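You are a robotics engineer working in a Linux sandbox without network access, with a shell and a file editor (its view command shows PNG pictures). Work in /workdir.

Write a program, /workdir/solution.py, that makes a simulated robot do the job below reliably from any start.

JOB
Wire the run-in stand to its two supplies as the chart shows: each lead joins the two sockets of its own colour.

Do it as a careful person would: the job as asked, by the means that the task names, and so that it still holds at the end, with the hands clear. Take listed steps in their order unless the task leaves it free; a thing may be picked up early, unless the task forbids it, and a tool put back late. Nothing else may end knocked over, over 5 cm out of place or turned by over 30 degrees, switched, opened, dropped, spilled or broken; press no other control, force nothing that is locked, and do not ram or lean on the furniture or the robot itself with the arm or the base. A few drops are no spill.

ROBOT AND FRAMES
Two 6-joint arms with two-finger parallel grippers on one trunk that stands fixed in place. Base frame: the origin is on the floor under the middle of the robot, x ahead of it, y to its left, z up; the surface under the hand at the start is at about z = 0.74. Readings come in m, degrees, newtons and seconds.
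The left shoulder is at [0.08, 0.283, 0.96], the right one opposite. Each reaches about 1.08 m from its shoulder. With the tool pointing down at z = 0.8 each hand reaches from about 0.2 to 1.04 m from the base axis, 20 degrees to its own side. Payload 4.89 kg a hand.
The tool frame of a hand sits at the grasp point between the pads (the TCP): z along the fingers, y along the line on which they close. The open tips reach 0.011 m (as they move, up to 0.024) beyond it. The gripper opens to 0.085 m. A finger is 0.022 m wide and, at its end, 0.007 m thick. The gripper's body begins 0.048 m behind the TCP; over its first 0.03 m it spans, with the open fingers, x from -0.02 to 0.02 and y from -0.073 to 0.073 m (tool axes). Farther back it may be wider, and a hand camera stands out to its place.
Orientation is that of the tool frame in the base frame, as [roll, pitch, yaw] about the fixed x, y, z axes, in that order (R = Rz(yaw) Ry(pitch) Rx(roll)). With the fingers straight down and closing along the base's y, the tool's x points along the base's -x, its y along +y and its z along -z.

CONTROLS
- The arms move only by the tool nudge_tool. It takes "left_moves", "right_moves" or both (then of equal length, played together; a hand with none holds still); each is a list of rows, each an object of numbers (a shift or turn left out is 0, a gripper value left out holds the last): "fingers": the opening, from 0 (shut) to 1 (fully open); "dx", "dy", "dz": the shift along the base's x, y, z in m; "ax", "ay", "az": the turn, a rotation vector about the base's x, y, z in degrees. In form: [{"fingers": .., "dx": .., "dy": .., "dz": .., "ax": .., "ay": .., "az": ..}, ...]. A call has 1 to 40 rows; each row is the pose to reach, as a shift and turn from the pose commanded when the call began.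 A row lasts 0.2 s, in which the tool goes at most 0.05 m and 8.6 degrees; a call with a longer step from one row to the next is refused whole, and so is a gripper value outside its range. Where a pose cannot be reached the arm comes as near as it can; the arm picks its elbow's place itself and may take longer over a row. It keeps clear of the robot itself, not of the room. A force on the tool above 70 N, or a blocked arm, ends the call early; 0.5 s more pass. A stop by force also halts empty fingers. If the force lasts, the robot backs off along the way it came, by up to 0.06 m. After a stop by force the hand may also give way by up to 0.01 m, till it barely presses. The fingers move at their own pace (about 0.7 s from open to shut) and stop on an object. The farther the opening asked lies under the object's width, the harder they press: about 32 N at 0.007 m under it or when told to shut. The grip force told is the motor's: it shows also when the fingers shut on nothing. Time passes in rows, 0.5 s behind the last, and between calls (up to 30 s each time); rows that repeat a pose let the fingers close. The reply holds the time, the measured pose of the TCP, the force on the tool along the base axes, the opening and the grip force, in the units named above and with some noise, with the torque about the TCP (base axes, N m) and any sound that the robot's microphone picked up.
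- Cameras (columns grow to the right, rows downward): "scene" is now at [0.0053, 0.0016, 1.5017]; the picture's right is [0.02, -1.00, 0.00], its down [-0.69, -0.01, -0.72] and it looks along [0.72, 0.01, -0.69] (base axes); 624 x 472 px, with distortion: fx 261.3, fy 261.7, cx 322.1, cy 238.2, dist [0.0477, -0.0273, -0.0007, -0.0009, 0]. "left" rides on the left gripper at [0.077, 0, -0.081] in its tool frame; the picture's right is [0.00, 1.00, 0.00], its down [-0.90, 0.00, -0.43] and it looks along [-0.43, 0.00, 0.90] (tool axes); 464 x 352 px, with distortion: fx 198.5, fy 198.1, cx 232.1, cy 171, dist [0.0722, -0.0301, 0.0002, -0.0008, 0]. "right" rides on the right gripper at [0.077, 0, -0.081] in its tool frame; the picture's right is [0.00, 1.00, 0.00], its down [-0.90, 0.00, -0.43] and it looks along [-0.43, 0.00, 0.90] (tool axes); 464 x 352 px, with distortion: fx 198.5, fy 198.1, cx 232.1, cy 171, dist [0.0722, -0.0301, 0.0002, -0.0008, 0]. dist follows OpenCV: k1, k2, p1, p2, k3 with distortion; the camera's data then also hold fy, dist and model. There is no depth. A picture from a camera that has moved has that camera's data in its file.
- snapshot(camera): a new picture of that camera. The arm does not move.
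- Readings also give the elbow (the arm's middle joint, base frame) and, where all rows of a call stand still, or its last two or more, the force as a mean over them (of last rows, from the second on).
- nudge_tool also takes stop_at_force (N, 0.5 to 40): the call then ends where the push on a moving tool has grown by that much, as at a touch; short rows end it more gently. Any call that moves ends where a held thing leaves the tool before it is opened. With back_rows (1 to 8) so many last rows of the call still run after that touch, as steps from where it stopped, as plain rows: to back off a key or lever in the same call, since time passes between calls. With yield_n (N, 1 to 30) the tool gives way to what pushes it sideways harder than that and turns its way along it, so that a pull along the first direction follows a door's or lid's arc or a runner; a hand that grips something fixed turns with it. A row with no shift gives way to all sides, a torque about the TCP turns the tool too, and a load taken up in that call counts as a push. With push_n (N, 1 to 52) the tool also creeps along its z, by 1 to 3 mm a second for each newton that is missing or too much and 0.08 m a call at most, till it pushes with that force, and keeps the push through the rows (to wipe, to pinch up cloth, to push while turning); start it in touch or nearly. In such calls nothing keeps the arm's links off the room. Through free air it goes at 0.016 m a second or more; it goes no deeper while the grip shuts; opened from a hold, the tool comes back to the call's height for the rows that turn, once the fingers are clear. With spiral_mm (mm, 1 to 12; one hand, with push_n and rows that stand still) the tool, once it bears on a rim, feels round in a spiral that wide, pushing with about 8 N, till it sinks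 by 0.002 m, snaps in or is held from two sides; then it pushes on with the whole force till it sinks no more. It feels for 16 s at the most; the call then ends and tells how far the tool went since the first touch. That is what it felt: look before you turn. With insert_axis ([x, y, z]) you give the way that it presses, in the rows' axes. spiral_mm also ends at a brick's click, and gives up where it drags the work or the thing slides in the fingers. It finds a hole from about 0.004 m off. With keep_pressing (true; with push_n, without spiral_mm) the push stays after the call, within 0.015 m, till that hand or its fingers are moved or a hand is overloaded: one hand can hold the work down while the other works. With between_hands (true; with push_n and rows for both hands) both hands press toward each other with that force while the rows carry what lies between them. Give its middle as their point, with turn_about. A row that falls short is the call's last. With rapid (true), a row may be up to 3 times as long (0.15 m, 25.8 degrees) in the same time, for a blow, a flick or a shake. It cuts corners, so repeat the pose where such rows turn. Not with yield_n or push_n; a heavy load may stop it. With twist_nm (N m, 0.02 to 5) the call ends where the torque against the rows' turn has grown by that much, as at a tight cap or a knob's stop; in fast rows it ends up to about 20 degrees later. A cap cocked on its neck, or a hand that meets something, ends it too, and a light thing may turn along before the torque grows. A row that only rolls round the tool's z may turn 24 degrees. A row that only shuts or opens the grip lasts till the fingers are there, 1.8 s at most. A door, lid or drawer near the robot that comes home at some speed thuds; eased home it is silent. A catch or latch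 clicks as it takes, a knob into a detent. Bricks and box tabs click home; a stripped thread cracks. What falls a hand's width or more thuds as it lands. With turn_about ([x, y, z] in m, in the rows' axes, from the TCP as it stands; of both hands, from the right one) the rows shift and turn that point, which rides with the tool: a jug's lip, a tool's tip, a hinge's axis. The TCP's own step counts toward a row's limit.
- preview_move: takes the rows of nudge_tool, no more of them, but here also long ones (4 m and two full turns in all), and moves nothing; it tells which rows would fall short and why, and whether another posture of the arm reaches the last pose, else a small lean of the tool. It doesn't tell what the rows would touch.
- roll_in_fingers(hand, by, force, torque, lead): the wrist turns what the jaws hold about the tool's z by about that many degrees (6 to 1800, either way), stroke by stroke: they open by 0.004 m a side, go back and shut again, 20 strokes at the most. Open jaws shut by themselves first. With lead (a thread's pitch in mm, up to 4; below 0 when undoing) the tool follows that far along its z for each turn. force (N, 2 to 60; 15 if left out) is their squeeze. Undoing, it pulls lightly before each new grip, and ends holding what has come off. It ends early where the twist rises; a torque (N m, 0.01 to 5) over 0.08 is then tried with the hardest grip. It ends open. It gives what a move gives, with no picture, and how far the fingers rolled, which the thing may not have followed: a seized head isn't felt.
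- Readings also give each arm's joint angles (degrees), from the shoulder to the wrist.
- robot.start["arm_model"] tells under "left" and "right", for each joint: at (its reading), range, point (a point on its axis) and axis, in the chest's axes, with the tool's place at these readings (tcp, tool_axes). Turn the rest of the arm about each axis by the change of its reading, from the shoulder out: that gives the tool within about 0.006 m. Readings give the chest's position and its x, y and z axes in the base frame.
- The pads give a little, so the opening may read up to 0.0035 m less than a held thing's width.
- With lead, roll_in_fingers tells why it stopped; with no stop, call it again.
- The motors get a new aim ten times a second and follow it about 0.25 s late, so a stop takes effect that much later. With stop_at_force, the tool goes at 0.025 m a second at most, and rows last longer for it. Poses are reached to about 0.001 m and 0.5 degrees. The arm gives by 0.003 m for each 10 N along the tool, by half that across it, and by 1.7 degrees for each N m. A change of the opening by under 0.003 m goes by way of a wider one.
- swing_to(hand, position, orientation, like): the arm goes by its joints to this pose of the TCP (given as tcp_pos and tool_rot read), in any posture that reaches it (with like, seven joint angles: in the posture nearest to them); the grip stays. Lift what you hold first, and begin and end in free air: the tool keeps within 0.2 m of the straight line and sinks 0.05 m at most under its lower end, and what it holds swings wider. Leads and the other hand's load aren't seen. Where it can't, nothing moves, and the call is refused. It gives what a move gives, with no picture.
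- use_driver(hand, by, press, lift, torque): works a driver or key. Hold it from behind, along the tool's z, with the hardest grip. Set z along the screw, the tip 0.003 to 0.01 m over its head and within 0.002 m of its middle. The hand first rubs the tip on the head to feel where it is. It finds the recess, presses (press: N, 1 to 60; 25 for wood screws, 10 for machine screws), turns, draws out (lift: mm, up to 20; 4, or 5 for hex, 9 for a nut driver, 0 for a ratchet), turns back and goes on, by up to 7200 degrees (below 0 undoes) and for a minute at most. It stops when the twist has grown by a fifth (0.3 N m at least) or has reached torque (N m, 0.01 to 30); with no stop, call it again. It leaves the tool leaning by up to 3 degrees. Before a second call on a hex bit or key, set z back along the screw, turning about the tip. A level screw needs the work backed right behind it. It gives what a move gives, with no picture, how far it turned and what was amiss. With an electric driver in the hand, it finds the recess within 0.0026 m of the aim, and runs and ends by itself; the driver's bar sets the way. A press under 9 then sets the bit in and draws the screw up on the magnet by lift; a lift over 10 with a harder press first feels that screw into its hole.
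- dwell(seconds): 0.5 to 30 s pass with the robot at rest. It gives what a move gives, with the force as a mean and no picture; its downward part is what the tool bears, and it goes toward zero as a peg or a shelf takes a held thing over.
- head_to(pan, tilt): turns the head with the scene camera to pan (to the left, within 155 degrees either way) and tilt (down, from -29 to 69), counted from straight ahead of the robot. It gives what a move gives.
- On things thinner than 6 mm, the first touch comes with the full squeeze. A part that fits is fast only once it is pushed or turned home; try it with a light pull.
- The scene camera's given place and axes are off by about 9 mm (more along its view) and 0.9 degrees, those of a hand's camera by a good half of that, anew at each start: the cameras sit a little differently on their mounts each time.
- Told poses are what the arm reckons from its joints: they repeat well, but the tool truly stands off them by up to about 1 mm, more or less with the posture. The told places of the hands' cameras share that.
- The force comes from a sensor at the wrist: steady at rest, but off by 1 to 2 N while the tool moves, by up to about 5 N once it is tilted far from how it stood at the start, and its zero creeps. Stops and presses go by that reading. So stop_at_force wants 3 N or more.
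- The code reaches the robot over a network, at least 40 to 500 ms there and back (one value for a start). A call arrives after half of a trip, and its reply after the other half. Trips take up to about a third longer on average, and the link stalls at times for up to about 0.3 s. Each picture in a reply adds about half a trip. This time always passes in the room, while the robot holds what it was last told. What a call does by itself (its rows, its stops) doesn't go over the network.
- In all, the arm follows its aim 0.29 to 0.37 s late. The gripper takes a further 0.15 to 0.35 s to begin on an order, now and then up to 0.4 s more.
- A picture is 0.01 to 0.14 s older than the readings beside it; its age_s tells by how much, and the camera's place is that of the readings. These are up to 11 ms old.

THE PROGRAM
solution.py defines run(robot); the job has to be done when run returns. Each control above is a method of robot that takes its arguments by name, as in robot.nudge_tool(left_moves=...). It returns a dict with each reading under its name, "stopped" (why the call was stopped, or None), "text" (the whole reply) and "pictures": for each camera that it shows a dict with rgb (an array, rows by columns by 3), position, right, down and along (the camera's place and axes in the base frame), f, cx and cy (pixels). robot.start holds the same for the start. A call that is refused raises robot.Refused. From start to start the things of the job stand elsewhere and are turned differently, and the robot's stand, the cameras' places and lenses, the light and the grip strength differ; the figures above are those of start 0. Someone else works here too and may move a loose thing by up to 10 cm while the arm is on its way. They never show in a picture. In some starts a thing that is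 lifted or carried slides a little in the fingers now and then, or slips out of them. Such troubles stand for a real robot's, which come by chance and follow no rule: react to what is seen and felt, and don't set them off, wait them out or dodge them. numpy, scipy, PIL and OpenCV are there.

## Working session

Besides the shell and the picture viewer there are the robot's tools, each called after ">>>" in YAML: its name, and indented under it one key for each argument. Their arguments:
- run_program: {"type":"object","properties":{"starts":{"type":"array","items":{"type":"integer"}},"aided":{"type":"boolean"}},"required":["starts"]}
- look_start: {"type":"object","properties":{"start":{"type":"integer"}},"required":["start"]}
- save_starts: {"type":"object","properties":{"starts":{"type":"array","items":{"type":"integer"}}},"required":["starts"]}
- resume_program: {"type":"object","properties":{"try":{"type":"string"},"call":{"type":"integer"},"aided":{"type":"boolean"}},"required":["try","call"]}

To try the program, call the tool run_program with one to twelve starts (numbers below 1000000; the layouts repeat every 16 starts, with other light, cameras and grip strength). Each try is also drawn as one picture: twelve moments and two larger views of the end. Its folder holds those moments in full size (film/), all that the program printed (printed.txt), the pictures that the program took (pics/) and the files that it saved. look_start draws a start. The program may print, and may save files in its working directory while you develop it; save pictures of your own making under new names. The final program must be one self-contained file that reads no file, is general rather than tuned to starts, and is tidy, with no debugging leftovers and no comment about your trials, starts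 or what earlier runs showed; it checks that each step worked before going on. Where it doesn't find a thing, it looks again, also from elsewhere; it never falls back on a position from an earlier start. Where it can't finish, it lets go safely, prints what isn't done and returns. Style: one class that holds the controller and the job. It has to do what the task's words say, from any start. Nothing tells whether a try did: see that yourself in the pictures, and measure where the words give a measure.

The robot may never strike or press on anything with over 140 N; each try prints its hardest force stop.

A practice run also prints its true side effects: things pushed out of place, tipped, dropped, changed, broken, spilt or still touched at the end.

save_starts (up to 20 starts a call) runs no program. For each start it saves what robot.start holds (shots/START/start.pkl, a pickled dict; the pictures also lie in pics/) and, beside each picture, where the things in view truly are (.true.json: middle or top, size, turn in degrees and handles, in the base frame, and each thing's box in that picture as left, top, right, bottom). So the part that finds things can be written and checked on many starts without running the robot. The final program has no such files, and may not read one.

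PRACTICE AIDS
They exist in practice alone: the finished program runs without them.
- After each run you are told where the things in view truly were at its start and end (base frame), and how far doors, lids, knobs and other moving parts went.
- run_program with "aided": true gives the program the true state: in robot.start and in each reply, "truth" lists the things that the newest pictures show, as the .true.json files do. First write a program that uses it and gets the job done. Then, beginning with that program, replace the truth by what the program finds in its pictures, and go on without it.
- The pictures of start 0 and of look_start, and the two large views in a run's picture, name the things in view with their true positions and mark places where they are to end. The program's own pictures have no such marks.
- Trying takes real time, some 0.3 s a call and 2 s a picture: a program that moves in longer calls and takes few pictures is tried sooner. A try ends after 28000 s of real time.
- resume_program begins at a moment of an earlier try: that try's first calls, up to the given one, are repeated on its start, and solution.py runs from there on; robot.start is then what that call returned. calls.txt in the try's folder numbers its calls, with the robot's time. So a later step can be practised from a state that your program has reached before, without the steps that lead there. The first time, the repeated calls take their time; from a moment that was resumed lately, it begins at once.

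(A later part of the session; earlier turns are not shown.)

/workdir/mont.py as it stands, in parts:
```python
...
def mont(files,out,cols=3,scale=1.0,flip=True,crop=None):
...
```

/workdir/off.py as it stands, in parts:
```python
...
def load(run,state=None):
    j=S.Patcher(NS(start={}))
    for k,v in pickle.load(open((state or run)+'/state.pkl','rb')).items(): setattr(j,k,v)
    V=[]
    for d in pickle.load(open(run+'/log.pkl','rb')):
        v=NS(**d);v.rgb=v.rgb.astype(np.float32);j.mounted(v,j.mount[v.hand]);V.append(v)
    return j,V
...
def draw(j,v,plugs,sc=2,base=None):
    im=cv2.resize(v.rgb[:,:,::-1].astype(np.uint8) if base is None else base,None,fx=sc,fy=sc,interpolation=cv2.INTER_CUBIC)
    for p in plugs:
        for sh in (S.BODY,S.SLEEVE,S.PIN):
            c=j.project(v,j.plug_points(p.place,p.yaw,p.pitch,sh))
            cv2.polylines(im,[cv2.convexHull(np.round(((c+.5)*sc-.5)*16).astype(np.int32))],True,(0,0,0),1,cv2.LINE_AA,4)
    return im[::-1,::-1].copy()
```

```bash
cd /workdir && ls && cat src/00_head.py src/10_geom.py src/20_sockets.py
```

```text
base.py
lib.py
mont.py
off.py
pics
runs
shots
show.py
solution.py
src
start0
tmp
"""Wires the run-in stand to its two supplies: each lead joins the two sockets of its colour."""
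from types import SimpleNamespace

import cv2
import numpy as np
from scipy import ndimage
from scipy.optimize import least_squares, linear_sum_assignment
from scipy.spatial.transform import Rotation

UP = np.array([0.0, 0.0, 1.0])
SIDE = {"left": 1, "right": -1}

# Colours of the leads and rings, as multiples of the mat's red, green and blue.
COLOURS = {
    "red": (1.75, 0.36, 0.38), "orange": (2.10, 0.85, 0.35), "yellow": (1.95, 1.26, 0.35),
    "green": (0.42, 1.00, 0.62), "blue": (0.40, 0.68, 1.50), "purple": (1.16, 0.48, 1.42),
    "white": (2.00, 1.60, 1.88),
}
MAT_TINT = np.array([0.787, 1.0, 0.812])

# The equipment (m).
TABLE_GUESS = 0.74
SOCKET_HEIGHT = 0.0415
SUPPLY_SOCKETS = {"left": 4, "right": 3}
STAND_SOCKETS = 7
BOX_MARGIN, BOX_DEPTH, BOX_HEIGHT = 0.024, 0.14, 0.103

# A plug as (distance ahead of the body's front, radius) along its axis.
PLUG_RADIUS, BARREL = 0.006, 0.0105
BODY = ((0.0, 0.006), (-0.021, 0.006), (-0.026, 0.0042))
SLEEVE = ((-0.026, 0.0036), (-0.0355, 0.0025))
TAIL = ((-0.0355, 0.0018), (-0.042, 0.0018))
PIN = ((BARREL, 0.003), (0.0, 0.003))

# The gripper (m).
FINGER_TIP = 0.0243


class Patcher:
    """Controller of both arms, and the wiring job."""

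    def __init__(self, robot):
        self.robot = robot
        self.now = robot.start
        self.mount = {hand: np.zeros(6) for hand in SIDE}
        self.table = {hand: TABLE_GUESS for hand in SIDE}
        self.boxes = {}
        self.sockets = []

    # ---------------------------------------------------------------- geometry

    @staticmethod
    def axes(yaw, pitch=0.0):
        """Rows: ahead, to the left and up, for a heading and a rise in degrees."""
        return Rotation.from_euler("ZY", [yaw, -pitch], degrees=True).as_matrix().T

    @staticmethod
    def attitude(yaw, tilt, roll=0.0):
        """Tool axes with the fingers down, their tips leaning ahead by tilt and the camera behind."""
        return Rotation.from_euler("ZYX", [yaw, -tilt, roll], degrees=True).as_matrix() @ np.diag([-1.0, 1.0, -1.0])

    @staticmethod
    def distort(view, xy):
        k1, k2, p1, p2, k3 = view.dist
        x, y = xy[..., 0], xy[..., 1]
        r2 = np.minimum(x * x + y * y, 2.6)
        gain = 1 + r2 * (k1 + r2 * (k2 + r2 * k3))
        return np.stack([x * gain + 2 * p1 * x * y + p2 * (r2 + 2 * x * x),
                         y * gain + 2 * p2 * x * y + p1 * (r2 + 2 * y * y)], -1)

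    def project(self, view, points):
        local = (points - view.eye) @ view.frame
        xy = np.clip(local[..., :2] / np.maximum(local[..., 2:], 1e-3), -8, 8)
        return self.distort(view, xy) * view.focus + view.centre

    def unproject(self, view, pixels, height):
        """Where the rays of these pixels meet a level plane; far away for rays that don't."""
        seen = (pixels - view.centre) / view.focus
        xy = seen.copy()
        for _ in range(6):
            xy += seen - self.distort(view, xy)
        rays = np.concatenate([xy, np.ones_like(xy[..., :1])], -1) @ view.frame.T
        return view.eye + rays * (view.eye[2] - height) / np.maximum(-rays[..., 2:], 1e-3)

    def sample(self, view, image, points, outside=0.0):
        """Values of an image of this view at points of the room."""
        pixels = np.moveaxis(self.project(view, points)[..., ::-1], -1, 0)
        layers = [ndimage.map_coordinates(layer, pixels, order=1, cval=outside)
                  for layer in np.moveaxis(np.atleast_3d(image), -1, 0)]
        return np.stack(layers, -1) if image.ndim == 3 else layers[0]

    # ---------------------------------------------------------------- controller

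    def pose(self, hand):
        turn = Rotation.from_euler("xyz", self.now[hand + "_tool_rot"], degrees=True)
        return np.array(self.now[hand + "_tcp_pos"]), turn.as_matrix()

    def force(self, hand):
        return np.array(self.now.get(hand + "_mean force", self.now[hand + "_contact_force"]))

    def nudge(self, hand, steps, gap=None, **options):
        """Plays rows of shift and turn; tells whether they ran to their end."""
        rows = [dict(zip(("dx", "dy", "dz", "ax", "ay", "az"), map(float, step))) for step in steps]
        if gap is not None:
            for row in rows:
                row["fingers"] = gap / 0.085
        self.now = self.robot.nudge_tool(**{hand + "_moves": rows}, **options)
        return not self.now["stopped"]

    def shift(self, hand, by, gap=None, step=0.01, **options):
        count = int(np.clip(np.ceil(np.linalg.norm(by) / step), 1, 38))
        shares = np.minimum(np.arange(1, count + 3) / count, 1)
        return self.nudge(hand, np.outer(shares, np.r_[by, 0, 0, 0]), gap, **options)

    def travel(self, hand, *poses, gap=None, step=0.04, **options):
        """Goes through these poses in straight lines; tells whether it got to the last."""
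        way = []
        place, turn = self.pose(hand)
        for goal, goal_turn in poses:
            spin = Rotation.from_matrix(goal_turn @ turn.T).as_rotvec()
            count = int(np.ceil(max(np.linalg.norm(goal - place) / step, np.degrees(np.linalg.norm(spin)) / 7, 0.1)))
            way += [(place + (goal - place) * s, Rotation.from_rotvec(spin * s).as_matrix() @ turn)
                    for s in np.arange(1, count + 1) / count]
            place, turn = goal, goal_turn
        for first in range(0, len(way), 20):
            here, here_turn = self.pose(hand)
            steps = [np.r_[p - here, Rotation.from_matrix(r @ here_turn.T).as_rotvec(degrees=True)]
                     for p, r in way[first:first + 20]]
            if not self.nudge(hand, steps + steps[-1:] * 2, gap, **options):
                return False
        return np.linalg.norm(self.pose(hand)[0] - place) < 0.004

    def look(self, hand):
        picture = self.robot.snapshot(camera=hand)["pictures"][hand]
        told = Rotation.from_matrix(np.stack([picture[k] for k in ("right", "down", "along")], 1))
        view = SimpleNamespace(
            hand=hand, rgb=np.asarray(picture["rgb"], np.float32), tool=self.pose(hand),
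            gap=self.now[hand + "_finger_gap"], told=(np.array(picture["position"]), told.as_matrix()),
            focus=np.array([picture["f"], picture.get("fy", picture["f"])]),
            centre=np.array([picture["cx"], picture["cy"]]), dist=picture.get("dist", np.zeros(5)))
        return self.mounted(view, self.mount[hand])

    @staticmethod
    def mounted(view, mount):
        """Corrects the camera's told place by the shift and turn that it has on its mount."""
        eye, frame = view.told
        view.eye = eye + frame @ mount[:3]
        view.frame = frame @ Rotation.from_rotvec(mount[3:]).as_matrix()
        return view

    # ---------------------------------------------------------------- sockets

    def circles(self, yaw, radii, count):
        """Offsets of points on circles in an upright face with this heading."""
        angles = np.arange(count) * 2 * np.pi / count
        rim = np.outer(np.cos(angles), self.axes(yaw)[1]) + np.outer(np.sin(angles), UP)
        return np.multiply.outer(radii, rim)

    def find_rings(self, view):
        """Evenly coloured discs of a ring's size with a dark hole in the middle."""
        value = view.rgb.max(2)
        dent = np.max([ndimage.gaussian_filter(value, 2 * s) - ndimage.gaussian_filter(value, s) for s in (0.8, 1.5, 3)], 0)
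        holes = np.argwhere((dent == ndimage.maximum_filter(dent, 5)) & (dent > 4))[:, ::-1].astype(float)
        places = self.unproject(view, holes, self.table[view.hand] + SOCKET_HEIGHT)
        places = places[(np.linalg.norm(places - view.eye, axis=1) < 0.7) & (places[:, 0] > view.eye[0])]
        headings = (-25, 0, 25)
        scores = []
        for yaw in headings:
            seen = self.sample(view, view.rgb, places[:, None, None] + self.circles(yaw, [0, 0.008, 0.011, 0.019], 24))
            colour = np.median(seen[:, 1:3], (1, 2))
            off = np.linalg.norm(seen - colour[:, None, None], axis=-1)
            contrast = np.minimum(np.percentile(off[:, 3], 15, 1), 2 * (colour.max(1) - seen[:, 0, 0].max(1)))
            scores.append(contrast / (np.percentile(off[:, 1:3], 90, (1, 2)) + 4))
        rings = []
        for i in np.argsort(-np.max(scores, 0)):
            if np.max(scores, 0)[i] > 1.5 and all(np.linalg.norm(places[i] - r.place) > 0.02 for r in rings):
                ring = self.centre_ring(view, places[i], headings[np.argmax(scores, 0)[i]])
                if ring:
                    rings.append(ring)
        return rings

    def centre_ring(self, view, place, yaw):
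        """Fits a ring's outline; None unless it is all there and of the right size."""
        radii = np.linspace(0.010, 0.0205, 36)
        angles = np.arange(48) * 2 * np.pi / 48
        waves = np.stack([np.ones(48)] + [f(k * angles) for k in (1, 2) for f in (np.cos, np.sin)], 1)
        for _ in range(3):
            seen = self.sample(view, view.rgb, place + self.circles(yaw, radii, 48))
            inner, outer = seen[:4].mean(0), seen[-4:].mean(0)
            share = ((seen - outer) * (inner - outer)).sum(-1) / (((inner - outer) ** 2).sum(-1) + 1e-6)
            edge = radii[0] + np.clip(share, -0.2, 1.2).mean(0) * np.ptp(radii)
            fit = np.linalg.lstsq(waves, edge, rcond=None)[0]
            place = place + fit[1] * self.axes(yaw)[1] + fit[2] * UP
        if np.std(edge - waves @ fit) > 0.0004 or not 0.0135 < fit[0] < 0.018:
            return None
        pixel = self.project(view, place)
        return SimpleNamespace(view=view, pixel=pixel, rgb=np.median(inner, 0),
                               place=self.unproject(view, pixel, self.table[view.hand] + SOCKET_HEIGHT))

    def ring_rows(self, hand, rings):
        """Sorts sightings into sockets, and these into the hand's supply and the stand, left to right."""
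        groups = []
        for ring in sorted(rings, key=lambda r: np.linalg.norm(r.place - r.view.eye)):
            near = [g for g in groups if abs(g[0].place[1] - ring.place[1]) < 0.018
                    and abs(g[0].place[0] - ring.place[0]) < 0.03]
            if near:
                near[0].append(ring)
            else:
                groups.append([ring])
        rows, last = [], None
        for group in sorted(groups, key=lambda g: -g[0].place[1]):
            place = np.median([r.place for r in group], 0)
            if last is None or np.linalg.norm(place - last) > 0.053:
                rows.append([])
            rows[-1].append(group)
            last = place
        rows = [row for row in rows if len(row) > 1][::SIDE[hand]]
        for supply, stand in zip(rows, rows[1:]):
            if (len(supply), len(stand)) == (SUPPLY_SOCKETS[hand], STAND_SOCKETS):
                return supply, stand
        return None

    def row_places(self, row, count):
        """The sockets of a row given as middle, heading and spacing, left to right."""
        return row[:3] - np.outer((np.arange(count) - (count - 1) / 2) * row[4], self.axes(row[3])[1])

    def adjust(self, hand, rows):
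        """Solves for the camera's mount and both rows at once; gives the rows and the typical miss in pixels."""
        guess = [self.mount[hand]]
        for row in rows:
            places = np.array([group[0].place for group in row])
            span = places[0] - places[-1]
            guess.append(np.r_[places.mean(0), np.degrees(np.arctan2(-span[0], span[1])),
                               np.linalg.norm(span) / (len(row) - 1)])
        views = list({id(r.view): r.view for row in rows for group in row for r in group}.values())

        def misses(x):
            for view in views:
                self.mounted(view, x[:6])
            out = [self.project(ring.view, place) - ring.pixel
                   for row, params in zip(rows, x[6:].reshape(2, 5))
                   for group, place in zip(row, self.row_places(params, len(row))) for ring in group]
            return np.r_[np.ravel(out), x[:3] * 20, x[3:6] * 10]

        fit = least_squares(misses, np.concatenate(guess), x_scale="jac", loss="soft_l1", f_scale=0.3)
        return fit.x[:6], fit.x[6:].reshape(2, 5), np.median(np.abs(fit.fun))

    def survey(self, hand):
        """Finds the sockets of the stand and of this hand's supply, and calibrates the hand's camera on them."""
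        rings, rows = [], None
        for x, y in ((0.55, 0.12), (0.62, 0.22), (0.62, 0.02), (0.45, 0.12), (0.7, 0.3), (0.7, -0.05)):
            spot = np.array([x, y * SIDE[hand], self.table[hand] + 0.19])
            self.travel(hand, (spot, self.attitude(0, 42)), gap=0.085)
            rings += self.find_rings(self.look(hand))
            rows = self.ring_rows(hand, rings)
            if rows:
                break
        else:
            return False
        places = np.array([group[0].place for row in rows for group in row])
        middle = places.mean(0)
        span = rows[1][0][0].place - rows[1][-1][0].place
        heading = np.degrees(np.arctan2(-span[0], span[1]))
        for swing, tilt, roll, reach, aside in ((-30, 20, 0, 0.18, 0), (0, 25, 22, 0.16, 0), (30, 20, 0, 0.18, 0),
                                                (0, 0, 0, 0.17, -0.06), (0, 25, -22, 0.16, 0),
                                                (0, 42, 0, 0.17, 0.06)):
            turn = self.attitude(heading + swing, tilt, roll)
            spot = middle + aside * self.axes(heading)[1] - turn @ np.array([-0.43, 0, 0.9]) * reach + 0.03 * UP
            self.travel(hand, (spot, turn))
            rings += self.find_rings(self.look(hand))
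        rows = self.ring_rows(hand, rings)
        if not rows:
            return False
        mount, fitted, miss = self.adjust(hand, rows)
        if miss > 0.3:
            return False
        self.mount[hand] = mount
        self.table[hand] = fitted[:, 2].mean() - SOCKET_HEIGHT
        self.note_sockets(hand, rows, fitted)
        return True

    def note_sockets(self, hand, rows, fitted):
        """Names the rings' colours; the hand takes those of its supply and their partners on the stand."""
        names = list(COLOURS)
        wanted = np.array(list(COLOURS.values())) * MAT_TINT
        wanted /= wanted.sum(1, keepdims=True)
        seen = [np.array([np.median([r.rgb for r in group], 0) for group in row]) for row in rows]
        white = seen[1][np.argmax(seen[1].min(1))]
        mine = None
        for name, colours, row in zip((hand, "stand"), seen, fitted):
            tints = colours / white
            tints /= tints.sum(1, keepdims=True)
            found = [names[k] for k in linear_sum_assignment(((tints[:, None] - wanted) ** 2).sum(-1))[1]]
            mine = mine or found
            self.boxes[name] = SimpleNamespace(place=row[:3], yaw=row[3], half=(len(found) - 1) / 2 * row[4] + BOX_MARGIN)
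            self.sockets += [SimpleNamespace(hand=hand, colour=colour, place=place, yaw=row[3], box=name, wired=False)
                             for colour, place in zip(found, self.row_places(row, len(found))) if colour in mine]
```

```bash
cd /workdir && cat src/30_leads.py src/dev.py off.py mont.py show.py; cat solution.py | tail -50
```

```text
    # ---------------------------------------------------------------- seeing the leads

    @staticmethod
    def finger_parts(gap):
        """Corner points of the gripper's convex parts in the tool's axes."""
        tip = FINGER_TIP - 0.0133 * (gap / 0.085) ** 3
        inner = gap / 2
        slabs = [[(0.011, inner, inner + 0.007, tip), (0.011, inner, inner + 0.007, tip - 0.0375)],
                 [(0.0075, inner + 0.006, inner + 0.011, tip - 0.004), (0.0085, inner + 0.006, inner + 0.015, tip - 0.012),
                  (0.0135, inner + 0.002, inner + 0.02, tip - 0.036)],
                 [(0.0195, inner + 0.002, inner + 0.016, tip - 0.038), (0.0195, 0.008, 0.03, -0.08),
                  (0.0135, inner, inner + 0.03, tip - 0.04), (0.0135, 0.03, 0.055 + 0.2 * gap, -0.05)]]
        parts = [np.array([(sx * x, sy * y, z) for x, *ys, z in slab for y in ys for sx in (-1, 1)])
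                 for slab in slabs for sy in (-1, 1)]
        return parts + [np.array([(x, y, z) for x in (-0.02, 0.02) for y in (-0.03, 0.03) for z in (-0.05, -0.08)])]

    def box_corners(self, box, hand):
        ahead, left, _ = self.axes(box.yaw)
        foot = np.r_[box.place[:2], self.table[hand]]
        return np.array([foot + a * ahead + b * left + c * UP for a in (0, BOX_DEPTH)
                         for b in (-box.half, box.half) for c in (0, BOX_HEIGHT)])

    def silhouette(self, view, parts, margin=0):
        """Mask of the pixels that these convex parts of the room cover."""
        mask = np.zeros(view.rgb.shape[:2], np.uint8)
        for points in parts:
            between = (points[:, None] + points[None]).reshape(-1, 3) / 2
            hull = cv2.convexHull(np.round(self.project(view, between)).astype(np.int32))
            cv2.fillConvexPoly(mask, hull, 1)
        return cv2.dilate(mask, np.ones((2 * margin + 1,) * 2, np.uint8)) > 0

    def paint(self, view):
        """Adds to a view how strongly each pixel has each lead's colour, and which pixels hand and boxes hide."""
        place, turn = view.tool
        hand = self.silhouette(view, [place + part @ turn.T for part in self.finger_parts(view.gap)], 1)
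        view.boxes = self.silhouette(view, [self.box_corners(b, view.hand) for b in self.boxes.values()], 1)
        view.hidden = hand | view.boxes
        rgb = cv2.GaussianBlur(view.rgb, (0, 0), 0.6)
        tint = rgb / np.maximum(rgb[..., 1:2], 1)
        matlike = ~view.hidden & (np.abs(tint - MAT_TINT).max(2) < 0.13) & (tint[..., ::2].max(2) < 0.92)
        mat = np.median(rgb[matlike if matlike.sum() > 500 else ~view.hidden], 0)
        ratio = rgb / mat
        bright = ratio.mean(2)
        chroma = (ratio - bright[..., None]) / (bright[..., None] + 0.08)
        matlike = ~view.hidden & (np.linalg.norm(chroma, axis=2) < 0.07) & (bright < 1.45)
        level = ((cv2.GaussianBlur(bright * matlike, (0, 0), 9) + 1e-4)
                 / (cv2.GaussianBlur(matlike.astype(np.float32), (0, 0), 9) + 1e-4))
        names = [name for name in COLOURS if name != "white"]
        hues = np.array([np.array(COLOURS[name]) / np.mean(COLOURS[name]) - 1 for name in names])
        sizes = np.linalg.norm(hues, axis=1)
        along = chroma @ (hues / sizes[:, None]).T
        nearest = along.argmax(2)
        view.colours = {}
        for k, name in enumerate(names):
            part = np.clip(np.where(nearest == k, along[..., k] / sizes[k], 0), 0, 1)
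            view.colours[name] = (part / (part + (1 - part) * np.mean(COLOURS[name]))).astype(np.float32)
        pale = np.clip((0.33 - np.linalg.norm(chroma, axis=2)) / 0.1, 0, 1)
        white = pale * np.clip((np.minimum(ratio[..., 0], ratio[..., 2]) / level - 1.05) / 0.65, 0, 1)
        for name in names:
            view.colours[name] *= 1 - white
        view.colours["white"] = white.astype(np.float32)
        dull = (bright < 0.68) & (self.others(view, None) < 0.45)
        view.fingers = hand & (cv2.dilate(dull.astype(np.uint8), np.ones((3, 3), np.uint8)) > 0)
        view.hidden = view.fingers | view.boxes
        return view

    @staticmethod
    def others(view, colour):
        return np.max([layer for name, layer in view.colours.items() if name != colour], 0)

    def plug_points(self, place, yaw, pitch, shape):
        """Corners of one eight-sided part of a plug."""
        angles = (np.arange(8) + 0.5) * np.pi / 4
        corners = [(s, r * np.cos(a) / np.cos(np.pi / 8), r * np.sin(a) / np.cos(np.pi / 8))
                   for s, r in shape for a in angles]
        return place + np.array(corners) @ self.axes(yaw, pitch)

    def outside(self, view, pixels, pose, shapes):
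        """How far these pixels lie outside the picture of a plug's parts; pose is place, heading and rise."""
        nearest = np.inf
        for shape in shapes:
            corners = self.project(view, self.plug_points(pose[:3], pose[3], pose[4], shape))
            hull = corners[cv2.convexHull(corners.astype(np.float32), returnPoints=False).ravel()]
            edges = np.roll(hull, -1, 0) - hull
            normals = edges[:, ::-1] * (1, -1) / np.maximum(np.linalg.norm(edges, axis=1, keepdims=True), 1e-9)
            nearest = np.minimum(nearest, (pixels @ normals.T - (hull * normals).sum(1)).max(1))
        return nearest

    def plug_patch(self, view, colour, pose, hidden):
        """The usable pixels round a plug, and how much of its colour they have."""
        middle = pose[:3] - 0.018 * self.axes(pose[3], pose[4])[0]
        scale = view.focus[0] / max((middle - view.eye) @ view.frame[:, 2], 0.03)
        reach = int(0.045 * scale) + 4
        u, v = np.round(self.project(view, middle)).astype(int)
        height, width = hidden.shape
        rows, cols = np.meshgrid(np.arange(max(v - reach, 0), min(v + reach, height)),
                                 np.arange(max(u - reach, 0), min(u + reach, width)), indexing="ij")
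        rows, cols = rows.ravel(), cols.ravel()
        pixels = np.c_[cols, rows].astype(float)
        if not len(pixels):
            return None
        distance = self.outside(view, pixels, pose, (BODY, SLEEVE))
        own = view.colours[colour][rows, cols]
        usable = (distance < 0.003 * scale + 1.5) & ~hidden[rows, cols]
        usable &= ndimage.maximum_filter(self.others(view, colour) * (view.colours[colour] < 0.2), 3)[rows, cols] < 0.45
        core = distance < -0.8
        if (usable & core).sum() < 12:
            return None
        full = max(np.percentile(own[usable & core], 50), 0.5)
        return SimpleNamespace(view=view, pixels=pixels[usable], own=np.clip(own[usable] / full, 0, 1),
                               seen=(usable & core).sum() / core.sum())

    def patch_misses(self, patch, pose):
        distance = self.outside(patch.view, patch.pixels, pose, (BODY, SLEEVE, TAIL))
        return 0.5 - 0.5 * np.tanh(distance / 1.1) - patch.own

    def fit_plug(self, views, colour, pose, loose=1.0):
        """Fits a plug that lies on or near the table to its outlines in these views."""
        rest = self.table[views[0].hand] + PLUG_RADIUS
        for _ in range(2):
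            patches = [p for p in (self.plug_patch(v, colour, pose, v.hidden) for v in views) if p]
            if not patches:
                return None

            def misses(x):
                return np.concatenate([self.patch_misses(p, x) for p in patches]
                                      + [[(x[2] - rest) / (0.002 * loose), x[4] / (6 * loose)]])

            pose = self.solve(misses, pose, np.array([1e-4, 1e-4, 1e-4, 0.3, 0.3]))
        misfit = max(np.sum(self.patch_misses(p, pose) ** 2) / max(np.sum(p.own), 1) for p in patches)
        return SimpleNamespace(colour=colour, pose=pose, place=pose[:3], yaw=(pose[3] + 180) % 360 - 180, pitch=pose[4],
                               misfit=misfit, seen=patches[-1].seen if patches[-1].view is views[-1] else 0.0)

    @staticmethod
    def solve(misses, start, steps):
        """Damped least squares by finite differences of the given steps."""
        x, now = np.array(start, float), misses(start)
        for _ in range(10):
            slopes = np.stack([misses(x + step) - now for step in np.diag(steps)], 1)
            normal = slopes.T @ slopes
            move = -np.linalg.solve(normal + 1e-4 * np.eye(len(x)) * (1 + normal), slopes.T @ now)
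            move /= max(np.abs(move).max() / 25, 1)
            x = x + move * steps
            now = misses(x)
            if np.abs(move).max() < 0.5:
                break
        return x

    def find_plugs(self, view, colour):
        """The plugs of this colour that lie on the table in a view, best first."""
        rest = self.table[view.hand] + PLUG_RADIUS
        own = np.clip(view.colours[colour] / 0.75, 0, 1) * ~view.hidden
        own_or_covered = np.maximum(own, 0.5 * ((self.others(view, colour) > 0.4) | view.hidden))
        xs, ys = np.meshgrid(np.arange(-0.3, 0.3, 0.0015), np.arange(-0.36, 0.36, 0.0015), indexing="ij")
        grid = np.stack([xs + view.eye[0], ys + view.eye[1], np.full_like(xs, rest)], -1)
        thick = ndimage.gaussian_filter(self.sample(view, own, grid), 2.6)
        peaks = grid[(thick == ndimage.maximum_filter(thick, 7)) & (thick > 0.5)]
        inside = [(s, t) for s in np.arange(-0.021, 0, 0.003) for t in (-0.004, 0, 0.004)]
        inside += [(s, 0) for s in np.arange(-0.042, -0.022, 0.002)]
        beside = [(s, t) for s in np.arange(-0.021, 0, 0.006) for t in (-0.0105, 0.0105)]
        beside += [(s, t) for s in (-0.036, -0.04) for t in (-0.0065, 0.0065)]
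        beside += [(s, t) for s in (0.007, 0.01, 0.013) for t in (-0.002, 0, 0.002)]
        yaws = np.arange(-180, 180, 10)
        frames = np.array([self.axes(yaw)[:2] for yaw in yaws])
        fronts = np.array([(s, t) for s in (0.006, 0.009, 0.012, 0.015, 0.018) for t in (-0.002, 0, 0.002)])
        plugs = []
        for peak in peaks:
            places = peak + np.einsum("fk,ykd->yfd", fronts, frames)
            score = sum(sign * self.sample(view, own_or_covered,
                                           places[:, :, None] + np.einsum("pk,ykd->ypd", points, frames)[:, None], 0.5).mean(2)
                        for sign, points in ((1, inside), (-1, beside)))
            i, k = np.unravel_index(score.argmax(), score.shape)
            if score[i, k] > 0.4 and all(np.linalg.norm(p.place - places[i, k]) > 0.006 for p in plugs):
                plug = self.fit_plug([view], colour, np.r_[places[i, k], yaws[i], 0.0], loose=0.1)
                if plug and plug.misfit < 0.3 and plug.seen > 0.35:
                    plugs.append(plug)
        best = []
        for plug in sorted(plugs, key=lambda p: p.misfit / p.seen):
            if all(np.linalg.norm(self.middle(plug) - self.middle(other)) > 0.011 for other in best):
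                best.append(plug)
        return best

    def middle(self, plug):
        return plug.place - 0.012 * self.axes(plug.yaw, plug.pitch)[0]

import pickle, time
np.set_printoptions(precision=4, suppress=True, linewidth=200)
class Dev(Patcher):
    def __init__(self, robot):
        super().__init__(robot); self.log=[]; self.calls=0; self.t0=time.time()
    def who(self):
        import sys
        f=sys._getframe(2); names=[]
        while f and len(names)<3:
            if f.f_code.co_name not in ('nudge','travel','shift','look','who'): names.append(f.f_code.co_name)
            f=f.f_back
        return names[0]
    def nudge(self, hand, steps, gap=None, **o):
        ok=super().nudge(hand, steps, gap, **o); r=self.now; self.calls+=1
        extra=[l[:90] for l in r['text'].split('\n') if not l.startswith(('left_','right_','chest','head','clock','left joints','right joints'))]
        print(f'  #{self.calls}',self.who(),hand[0],r['clock'],r[hand+'_tcp_pos'],r[hand+'_tool_rot'],'F',self.force(hand).round(1),'gap',r[hand+'_finger_gap'],*extra)
        return ok
    def look(self, hand):
        v=super().look(hand); self.calls+=1
        d=dict(vars(v)); d['rgb']=v.rgb.astype(np.uint8); d['tag']=f'{self.who()} #{self.calls}'; d['cam']=hand; d['call']=self.calls
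        d['wired']=[s.wired for s in self.sockets]
        print(f'  #{self.calls} pic {len(self.log)}',self.who())
        self.log.append(d); return v
    def adjust(self, hand, rows):
        out=super().adjust(hand, rows); print('adjust',hand,out,[[len(g) for g in r] for r in rows]); return out
    def save(self):
        pickle.dump(self.log,open('log.pkl','wb'))
        pickle.dump({k:getattr(self,k) for k in ('mount','table','boxes','sockets')},open('state.pkl','wb'))
        print('real time',time.time()-self.t0)
import sys,pickle,glob,json,types,numpy as np,cv2
from types import SimpleNamespace as NS
np.set_printoptions(precision=4,suppress=True,linewidth=200)
def build(extra=''):
    return ''.join(open(f).read() for f in sorted(glob.glob('/workdir/src/[0-9]*.py')))+extra
S=types.ModuleType('S');exec(compile(build(),'all','exec'),S.__dict__)
def load(run,state=None):
    j=S.Patcher(NS(start={}))
    for k,v in pickle.load(open((state or run)+'/state.pkl','rb')).items(): setattr(j,k,v)
    V=[]
    for d in pickle.load(open(run+'/log.pkl','rb')):
        v=NS(**d);v.rgb=v.rgb.astype(np.float32);j.mounted(v,j.mount[v.hand]);V.append(v)
    return j,V
PAL=dict(red=(0,0,255),orange=(0,140,255),yellow=(0,255,255),green=(0,255,0),blue=(255,80,0),purple=(255,0,200),white=(255,255,255))
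def seg(v):
    im=sum(np.clip(v.colours[c],0,1)[...,None]*np.array(PAL[c]) for c in PAL)
    im=np.clip(im,0,255);im[v.hidden]=im[v.hidden]*0.5+50
    return im.astype(np.uint8)
def draw(j,v,plugs,sc=2,base=None):
    im=cv2.resize(v.rgb[:,:,::-1].astype(np.uint8) if base is None else base,None,fx=sc,fy=sc,interpolation=cv2.INTER_CUBIC)
    for p in plugs:
        for sh in (S.BODY,S.SLEEVE,S.PIN):
            c=j.project(v,j.plug_points(p.place,p.yaw,p.pitch,sh))
            cv2.polylines(im,[cv2.convexHull(np.round(((c+.5)*sc-.5)*16).astype(np.int32))],True,(0,0,0),1,cv2.LINE_AA,4)
    return im[::-1,::-1].copy()
import sys,cv2,numpy as np,os
def mont(files,out,cols=3,scale=1.0,flip=True,crop=None):
    ims=[]
    for f in files:
        im=cv2.imread(f) if isinstance(f,str) else f
        if flip and isinstance(f,str) and 'scene' not in f: im=im[::-1,::-1].copy()
        if crop: im=im[crop[1]:crop[3],crop[0]:crop[2]]
        im=cv2.resize(im,None,fx=scale,fy=scale,interpolation=cv2.INTER_CUBIC)
        if isinstance(f,str): cv2.putText(im,os.path.basename(f)[:-4],(4,14),0,0.5,(0,255,255),1)
        ims.append(im)
    h=max(i.shape[0] for i in ims);w=max(i.shape[1] for i in ims)
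    ims=[cv2.copyMakeBorder(i,0,h-i.shape[0]+2,0,w-i.shape[1]+2,0) for i in ims]
    while len(ims)%cols: ims.append(np.zeros_like(ims[0]))
    cv2.imwrite(out,np.vstack([np.hstack(ims[i:i+cols]) for i in range(0,len(ims),cols)]))
if __name__=='__main__':
    mont(sys.argv[4:],sys.argv[1],int(sys.argv[2]),float(sys.argv[3]))
import sys,pickle,cv2,numpy as np
from mont import mont
L=pickle.load(open(sys.argv[1]+'/log.pkl','rb'))
cols=int(sys.argv[2]);sc=float(sys.argv[3]);crop=eval(sys.argv[4]) if len(sys.argv)>4 else None
idx=eval(sys.argv[5]) if len(sys.argv)>5 else range(len(L))
ims=[]
for i in idx:
    p=L[i];im=p['rgb'][:,:,::-1]
    if p['cam']!='scene': im=im[::-1,::-1]
    if crop: im=im[crop[1]:crop[3],crop[0]:crop[2]]
    im=cv2.resize(im.copy(),None,fx=sc,fy=sc,interpolation=cv2.INTER_CUBIC)
    cv2.putText(im,f"{i} {p['tag']}",(4,14),0,0.5,(0,255,255),1);ims.append(im)
mont(ims,'tmp/a.png',cols,1.0)
import pickle, time
np.set_printoptions(precision=4, suppress=True, linewidth=200)
class Dev(Patcher):
    def __init__(self, robot):
        super().__init__(robot); self.log=[]; self.calls=0; self.t0=time.time()
    def who(self):
        import sys
        f=sys._getframe(2); names=[]
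        while f and len(names)<3:
            if f.f_code.co_name not in ('nudge','travel','shift','look','who'): names.append(f.f_code.co_name)
            f=f.f_back
        return names[0]
    def nudge(self, hand, steps, gap=None, **o):
        ok=super().nudge(hand, steps, gap, **o); r=self.now; self.calls+=1
        extra=[l[:90] for l in r['text'].split('\n') if not l.startswith(('left_','right_','chest','head','clock','left joints','right joints'))]
        print(f'  #{self.calls}',self.who(),hand[0],r['clock'],r[hand+'_tcp_pos'],r[hand+'_tool_rot'],'F',self.force(hand).round(1),'gap',r[hand+'_finger_gap'],*extra)
        return ok
    def look(self, hand):
        v=super().look(hand); self.calls+=1
        d=dict(vars(v)); d['rgb']=v.rgb.astype(np.uint8); d['tag']=f'{self.who()} #{self.calls}'; d['cam']=hand; d['call']=self.calls
        d['wired']=[s.wired for s in self.sockets]
        print(f'  #{self.calls} pic {len(self.log)}',self.who())
        self.log.append(d); return v
    def adjust(self, hand, rows):
        out=super().adjust(hand, rows); print('adjust',hand,out,[[len(g) for g in r] for r in rows]); return out
    def save(self):
        pickle.dump(self.log,open('log.pkl','wb'))
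        pickle.dump({k:getattr(self,k) for k in ('mount','table','boxes','sockets')},open('state.pkl','wb'))
        print('real time',time.time()-self.t0)
def run(robot):
    j=Dev(robot)
    try:
        park={h:(np.array([0.5,0.45*s,1.1]),j.attitude(0,0)) for h,s in SIDE.items()}
        j.travel('right',park['right'])
        for h in SIDE:
            print('survey',j.survey(h))
            ss=[s for s in j.sockets if s.hand==h]
            print([(s.colour,s.place) for s in ss], j.table[h])
            yaw=j.boxes['stand'].yaw; A=j.axes(yaw); mid=np.mean([s.place for s in ss],0)
            for aside,hh in ((0,0.30),(0.1*SIDE[h],0.22)):
                R=j.attitude(yaw,-8)
                eye=mid-0.15*A[0]+aside*A[1]; eye[2]=j.table[h]+hh
                j.travel(h,(eye-R@np.array([0.077,0,-0.081]),R),gap=0.022); j.look(h)
            R=j.attitude(yaw,10)
            for aside in (0,0.1*SIDE[h]):
                p=mid-0.13*A[0]+aside*A[1]; p[2]=j.table[h]+0.07
                j.travel(h,(p,R)); j.look(h)
            j.travel(h,(p+0.15*UP,R),park[h])
    finally:
        j.save()
```

```bash
cd /workdir && ls runs; ls runs/008_start3; cat tmp/t.py; cat base.py; nproc; free -g
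```

```text
002_start1
003_start1
004_start1
005_start1
006_start1
008_start10
008_start13
008_start2
008_start25
008_start3
008_start8
calls.txt
film
film.png
log.pkl
pics
printed.txt
solution.py
state.pkl
import sys,time;sys.path.insert(0,'/workdir')
from off import *
from mont import mont
ims=[]
for s in (3,8,10,13,25,2):
    j,V=load(f'runs/008_start{s}')
    T=[t for c in ('scene','left','right') for t in json.load(open(f'shots/{s}/pics/000_{c}.true.json'))['things'] if 'plug' in t['name']]
    P=[v for v in V if v.tag.startswith('run')]
    for i,v in enumerate(P):
        t0=time.time();j.paint(v);pl=[p for c in S.COLOURS for p in j.find_plugs(v,c)]
        out=[]
        for p in pl:
            c=p.place-0.0125*j.axes(p.yaw)[0]
            ts=[t for t in T if t['name'].startswith(p.colour)]
            e=''
            if ts:
                t=min(ts,key=lambda t:np.linalg.norm(c-t['centre']));d=j.axes(p.yaw)@(c-t['centre'])*1000;e=f"({d[0]:.0f},{d[1]:.0f},{p.yaw-t['yaw']-90:.0f})"
            out.append(f'{p.colour[0]}{p.misfit:.2f}/{p.seen:.1f}{e}')
        if i in (0,2,4,6):
            print(s,i,f'{time.time()-t0:.1f}s',len(out),*[o for o,p in zip(out,pl) if p.misfit>0.045])
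            ims.append(draw(j,v,[],1,seg(v))[90:])
mont(ims,'tmp/a.png',4,1.0)
import numpy as np, time, pickle, cv2
from scipy.spatial.transform import Rotation as Rot
np.set_printoptions(precision=4,suppress=True,linewidth=200)
def toolR(yaw, tilt, roll=0):
    return Rot.from_euler('ZYX', [yaw,-tilt,roll], degrees=True).as_matrix() @ np.diag([-1.,1,-1])
def head(yaw): return np.array([np.cos(np.radians(yaw)),np.sin(np.radians(yaw)),0])
class B:
    def __init__(s,robot):
        s.robot=robot; s.r=robot.start; s.log=[]
    def pose(s,h):
        return np.array(s.r[h+'_tcp_pos']), Rot.from_euler('xyz', s.r[h+'_tool_rot'], degrees=True).as_matrix()
    def call(s,h,rows,tag='',**kw):
        r=s.robot.nudge_tool(**{h+'_moves':rows},**kw); s.r=r
        extra=[l for l in r['text'].split('\n') if not l.startswith(('left_','right_','chest','head','clock','left joints','right joints'))]
        print(tag,r['clock'],r[h+'_tcp_pos'],r[h+'_tool_rot'],'F',r.get(h+'_mean force',r[h+'_contact_force']),'T',r[h+'_wrist_torque'],'gap',r[h+'_finger_gap'],r[h+'_gripper_force'],r['stopped'],extra)
        return r
    def move(s,h,p,R=None,fingers=None,step=0.04,hold=2,tag='',**kw):
        p0,R0=s.pose(h)
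        d=np.array(p)-p0; rv=np.zeros(3) if R is None else Rot.from_matrix(R@R0.T).as_rotvec(degrees=True)
        return s.rel(h,d,rv,fingers,step,hold,tag,**kw)
    def rel(s,h,d,rv=np.zeros(3),fingers=None,step=0.04,hold=2,tag='',**kw):
        d=np.array(d,float)
        n=int(max(1,np.ceil(np.linalg.norm(d)/step),np.ceil(np.linalg.norm(rv)/7)))
        rows=[]
        for i in list(range(1,n+1))+[n]*hold:
            t=i/n
            r=dict(dx=d[0]*t,dy=d[1]*t,dz=d[2]*t,ax=rv[0]*t,ay=rv[1]*t,az=rv[2]*t)
            if fingers is not None: r['fingers']=fingers
            rows.append({k:float(v) for k,v in r.items()})
        return s.call(h,rows,tag,**kw)
    def snap(s,c,tag=''):
        r=s.robot.snapshot(camera=c)
        pic=dict(r['pictures'][c]); pic['cam']=c; pic['tag']=tag; pic['r']={k:v for k,v in s.r.items() if k not in('pictures','truth')}; pic['truth']=r.get('truth')
        s.log.append(pic)
        return pic
    def save(s): pickle.dump(s.log,open('log.pkl','wb'))
2
               total        used        free      shared  buff/cache   available
Mem:               3           0           3           0           0           3
Swap:              0           0           0
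```

View /workdir/start0/pics/000_scene.png

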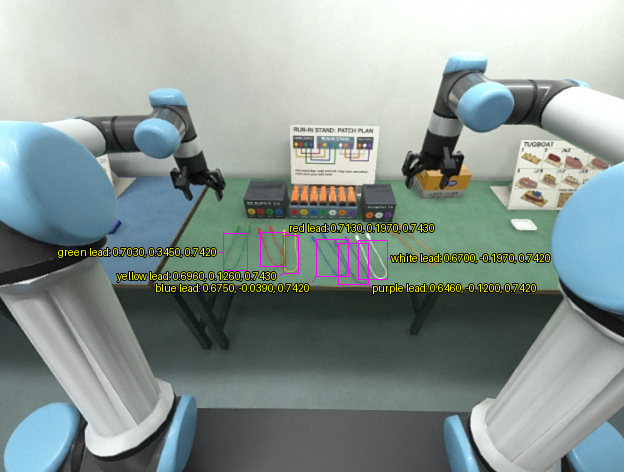

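```bash
cd /workdir && cat > tmp/o.py <<'E'
import sys;sys.path.insert(0,'/workdir')
from off import *
from mont import mont
ims=[]
for s in (3,8,10,13,25,2):
    j,V=load(f'runs/008_start{s}')
    P=[v for v in V if v.tag.startswith('run')]
    for i in (0,4):
        ims.append(draw(j,P[i],[],1)[60:])
mont(ims,'tmp/a.png',4,1.0)
E
python3 tmp/o.py; cat runs/008_start3/calls.txt | head -20; tail -c 3500 runs/008_start3/printed.txt
```

```text
1 2.4 s nudge_tool
2 4.9 s nudge_tool
3 5.1 s snapshot
4 7.4 s nudge_tool
5 7.6 s snapshot
6 10.2 s nudge_tool
7 10.4 s snapshot
8 13.3 s nudge_tool
9 13.5 s snapshot
10 16.0 s nudge_tool
11 16.2 s snapshot
12 18.9 s nudge_tool
13 19.1 s snapshot
14 21.5 s nudge_tool
15 21.7 s snapshot
16 24.0 s nudge_tool
17 24.2 s snapshot
18 27.6 s nudge_tool
19 27.8 s snapshot
20 30.0 s nudge_tool
0.0852
  #11 pic 4 survey
  #12 survey l 18.9 [0.7874, -0.0204, 0.9651] [-179.9, 0.0, -179.7] F [-0.5  0.   0. ] gap 0.0852
  #13 pic 5 survey
  #14 survey l 21.5 [0.7422, 0.0928, 0.9032] [-157.9, 24.9, -179.6] F [-0.6 -0.5  0.4] gap 0.0852
  #15 pic 6 survey
  #16 survey l 24.0 [0.7045, 0.099, 0.8772] [179.9, 42.0, 179.9] F [ 0.7 -0.4 -0.3] gap 0.0852
  #17 pic 7 survey
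adjust left (array([-0.0002, -0.0047, -0.0036, -0.0045,  0.0012,  0.0007]), array([[ 0.8524,  0.2008,  0.7812,  9.9279,  0.04  ],
       [ 0.8553, -0.0507,  0.7814, -0.0464,  0.042 ]]), np.float64(0.06256455199390842)) [[4, 5, 5, 8], [8, 8, 8, 8, 8, 7, 5]]
survey True
[('yellow', array([0.8421, 0.2598, 0.7812])), ('red', array([0.849 , 0.2205, 0.7812])), ('green', array([0.8559, 0.1811, 0.7812])), ('blue', array([0.8628, 0.1417, 0.7812])), ('red', array([0.8554, 0.0753, 0.7814])), ('yellow', array([0.8553, 0.0333, 0.7814])), ('blue', array([ 0.8553, -0.0087,  0.7814])), ('green', array([ 0.8553, -0.0507,  0.7814]))] 0.739515355408452
  #18 run l 27.6 [0.7679, 0.1063, 0.9481] [-179.8, -8.0, 179.9] F [-1.1  0.4  0.5] gap 0.0221
  #19 pic 8 run
  #20 run l 30.0 [0.7697, 0.2067, 0.869] [179.6, -8.0, 180.0] F [-0.1  0.6 -0. ] gap 0.0221
  #21 pic 9 run
  #22 run l 32.4 [0.7236, 0.107, 0.8094] [-179.9, 10.2, 180.0] F [ 0.4 -0.3  0.1] gap 0.0221
  #23 pic 10 run
  #24 run l 34.6 [0.724, 0.2068, 0.8093] [-179.9, 10.1, 180.0] F [-0.1  0.1 -0. ] gap 0.0221
  #25 pic 11 run
  #26 run l 38.8 [0.5, 0.4494, 1.1002] [179.9, -0.4, 179.9] F [-0.9  0.4 -0. ] gap 0.0221
  #27 survey r 42.1 [0.5495, -0.12, 0.9297] [180.0, 41.9, 179.9] F [-0.2 -0.2  0.4] gap 0.0852
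  #28 pic 12 survey
  #29 survey r 44.9 [0.7417, -0.0596, 0.9376] [180.0, 19.9, 150.7] F [-0.4  0.1 -0.1] gap 0.0852
  #30 pic 13 survey
  #31 survey r 48.0 [0.735, -0.1771, 0.9046] [158.0, 25.1, -179.8] F [-0.1 -0.1 -0.7] gap 0.0852
  #32 pic 14 survey
  #33 survey r 50.6 [0.742, -0.1881, 0.9367] [179.7, 19.8, -149.4] F [-0.2 -0.5 -0.6] gap 0.0852
  #34 pic 15 survey
  #35 survey r 53.5 [0.7801, -0.1833, 0.9646] [-179.7, 0.0, -179.3] F [-0.5  0.5 -0.2] gap 0.0852
  #36 pic 16 survey
  #37 survey r 56.2 [0.7339, -0.0694, 0.9037] [-158.4, 25.1, -179.2] F [-0.5 -0.3  0.7] gap 0.0852
  #38 pic 17 survey
  #39 survey r 58.6 [0.6959, -0.0642, 0.8772] [-179.4, 41.8, -179.4] F [-0.6 -0.5  0.4] gap 0.0852
  #40 pic 18 survey
adjust right (array([ 0.0014, -0.0009, -0.0045, -0.0001, -0.0001,  0.0012]), array([[ 0.844 , -0.2845,  0.7818, -9.2814,  0.0397],
       [ 0.8542, -0.0504,  0.7818,  0.0898,  0.042 ]]), np.float64(0.07134895330845836)) [[7, 6, 3], [6, 6, 7, 7, 7, 7, 7]]
survey True
[('orange', array([ 0.8504, -0.2452,  0.7818])), ('white', array([ 0.844 , -0.2845,  0.7818])), ('purple', array([ 0.8375, -0.3237,  0.7818])), ('white', array([ 0.8542, -0.0925,  0.7818])), ('orange', array([ 0.8543, -0.1345,  0.7818])), ('purple', array([ 0.8544, -0.1765,  0.7818]))] 0.7399958062564227
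  #41 run r 62.0 [0.7639, -0.2096, 0.9488] [179.9, -7.9, -179.8] F [-0.6  0.7  0.4] gap 0.0221
  #42 pic 19 run
  #43 run r 64.4 [0.7638, -0.3093, 0.8689] [179.9, -7.9, -179.8] F [0.  0.9 0.1] gap 0.0221
  #44 pic 20 run
  #45 run r 66.8 [0.7191, -0.2102, 0.8105] [179.7, 9.9, 179.8] F [-0.1  0.4  0.1] gap 0.0221
  #46 pic 21 run
  #47 run r 69.0 [0.7199, -0.3094, 0.81] [-179.8, 9.8, 179.9] F [-0.5 -0.2 -0.2] gap 0.0221
  #48 pic 22 run
  #49 run r 73.0 [0.4994, -0.45, 1.0995] [-180.0, 0.3, -179.7] F [-1.3  0.2  0. ] gap 0.0221
real time 137.8818874359131
```

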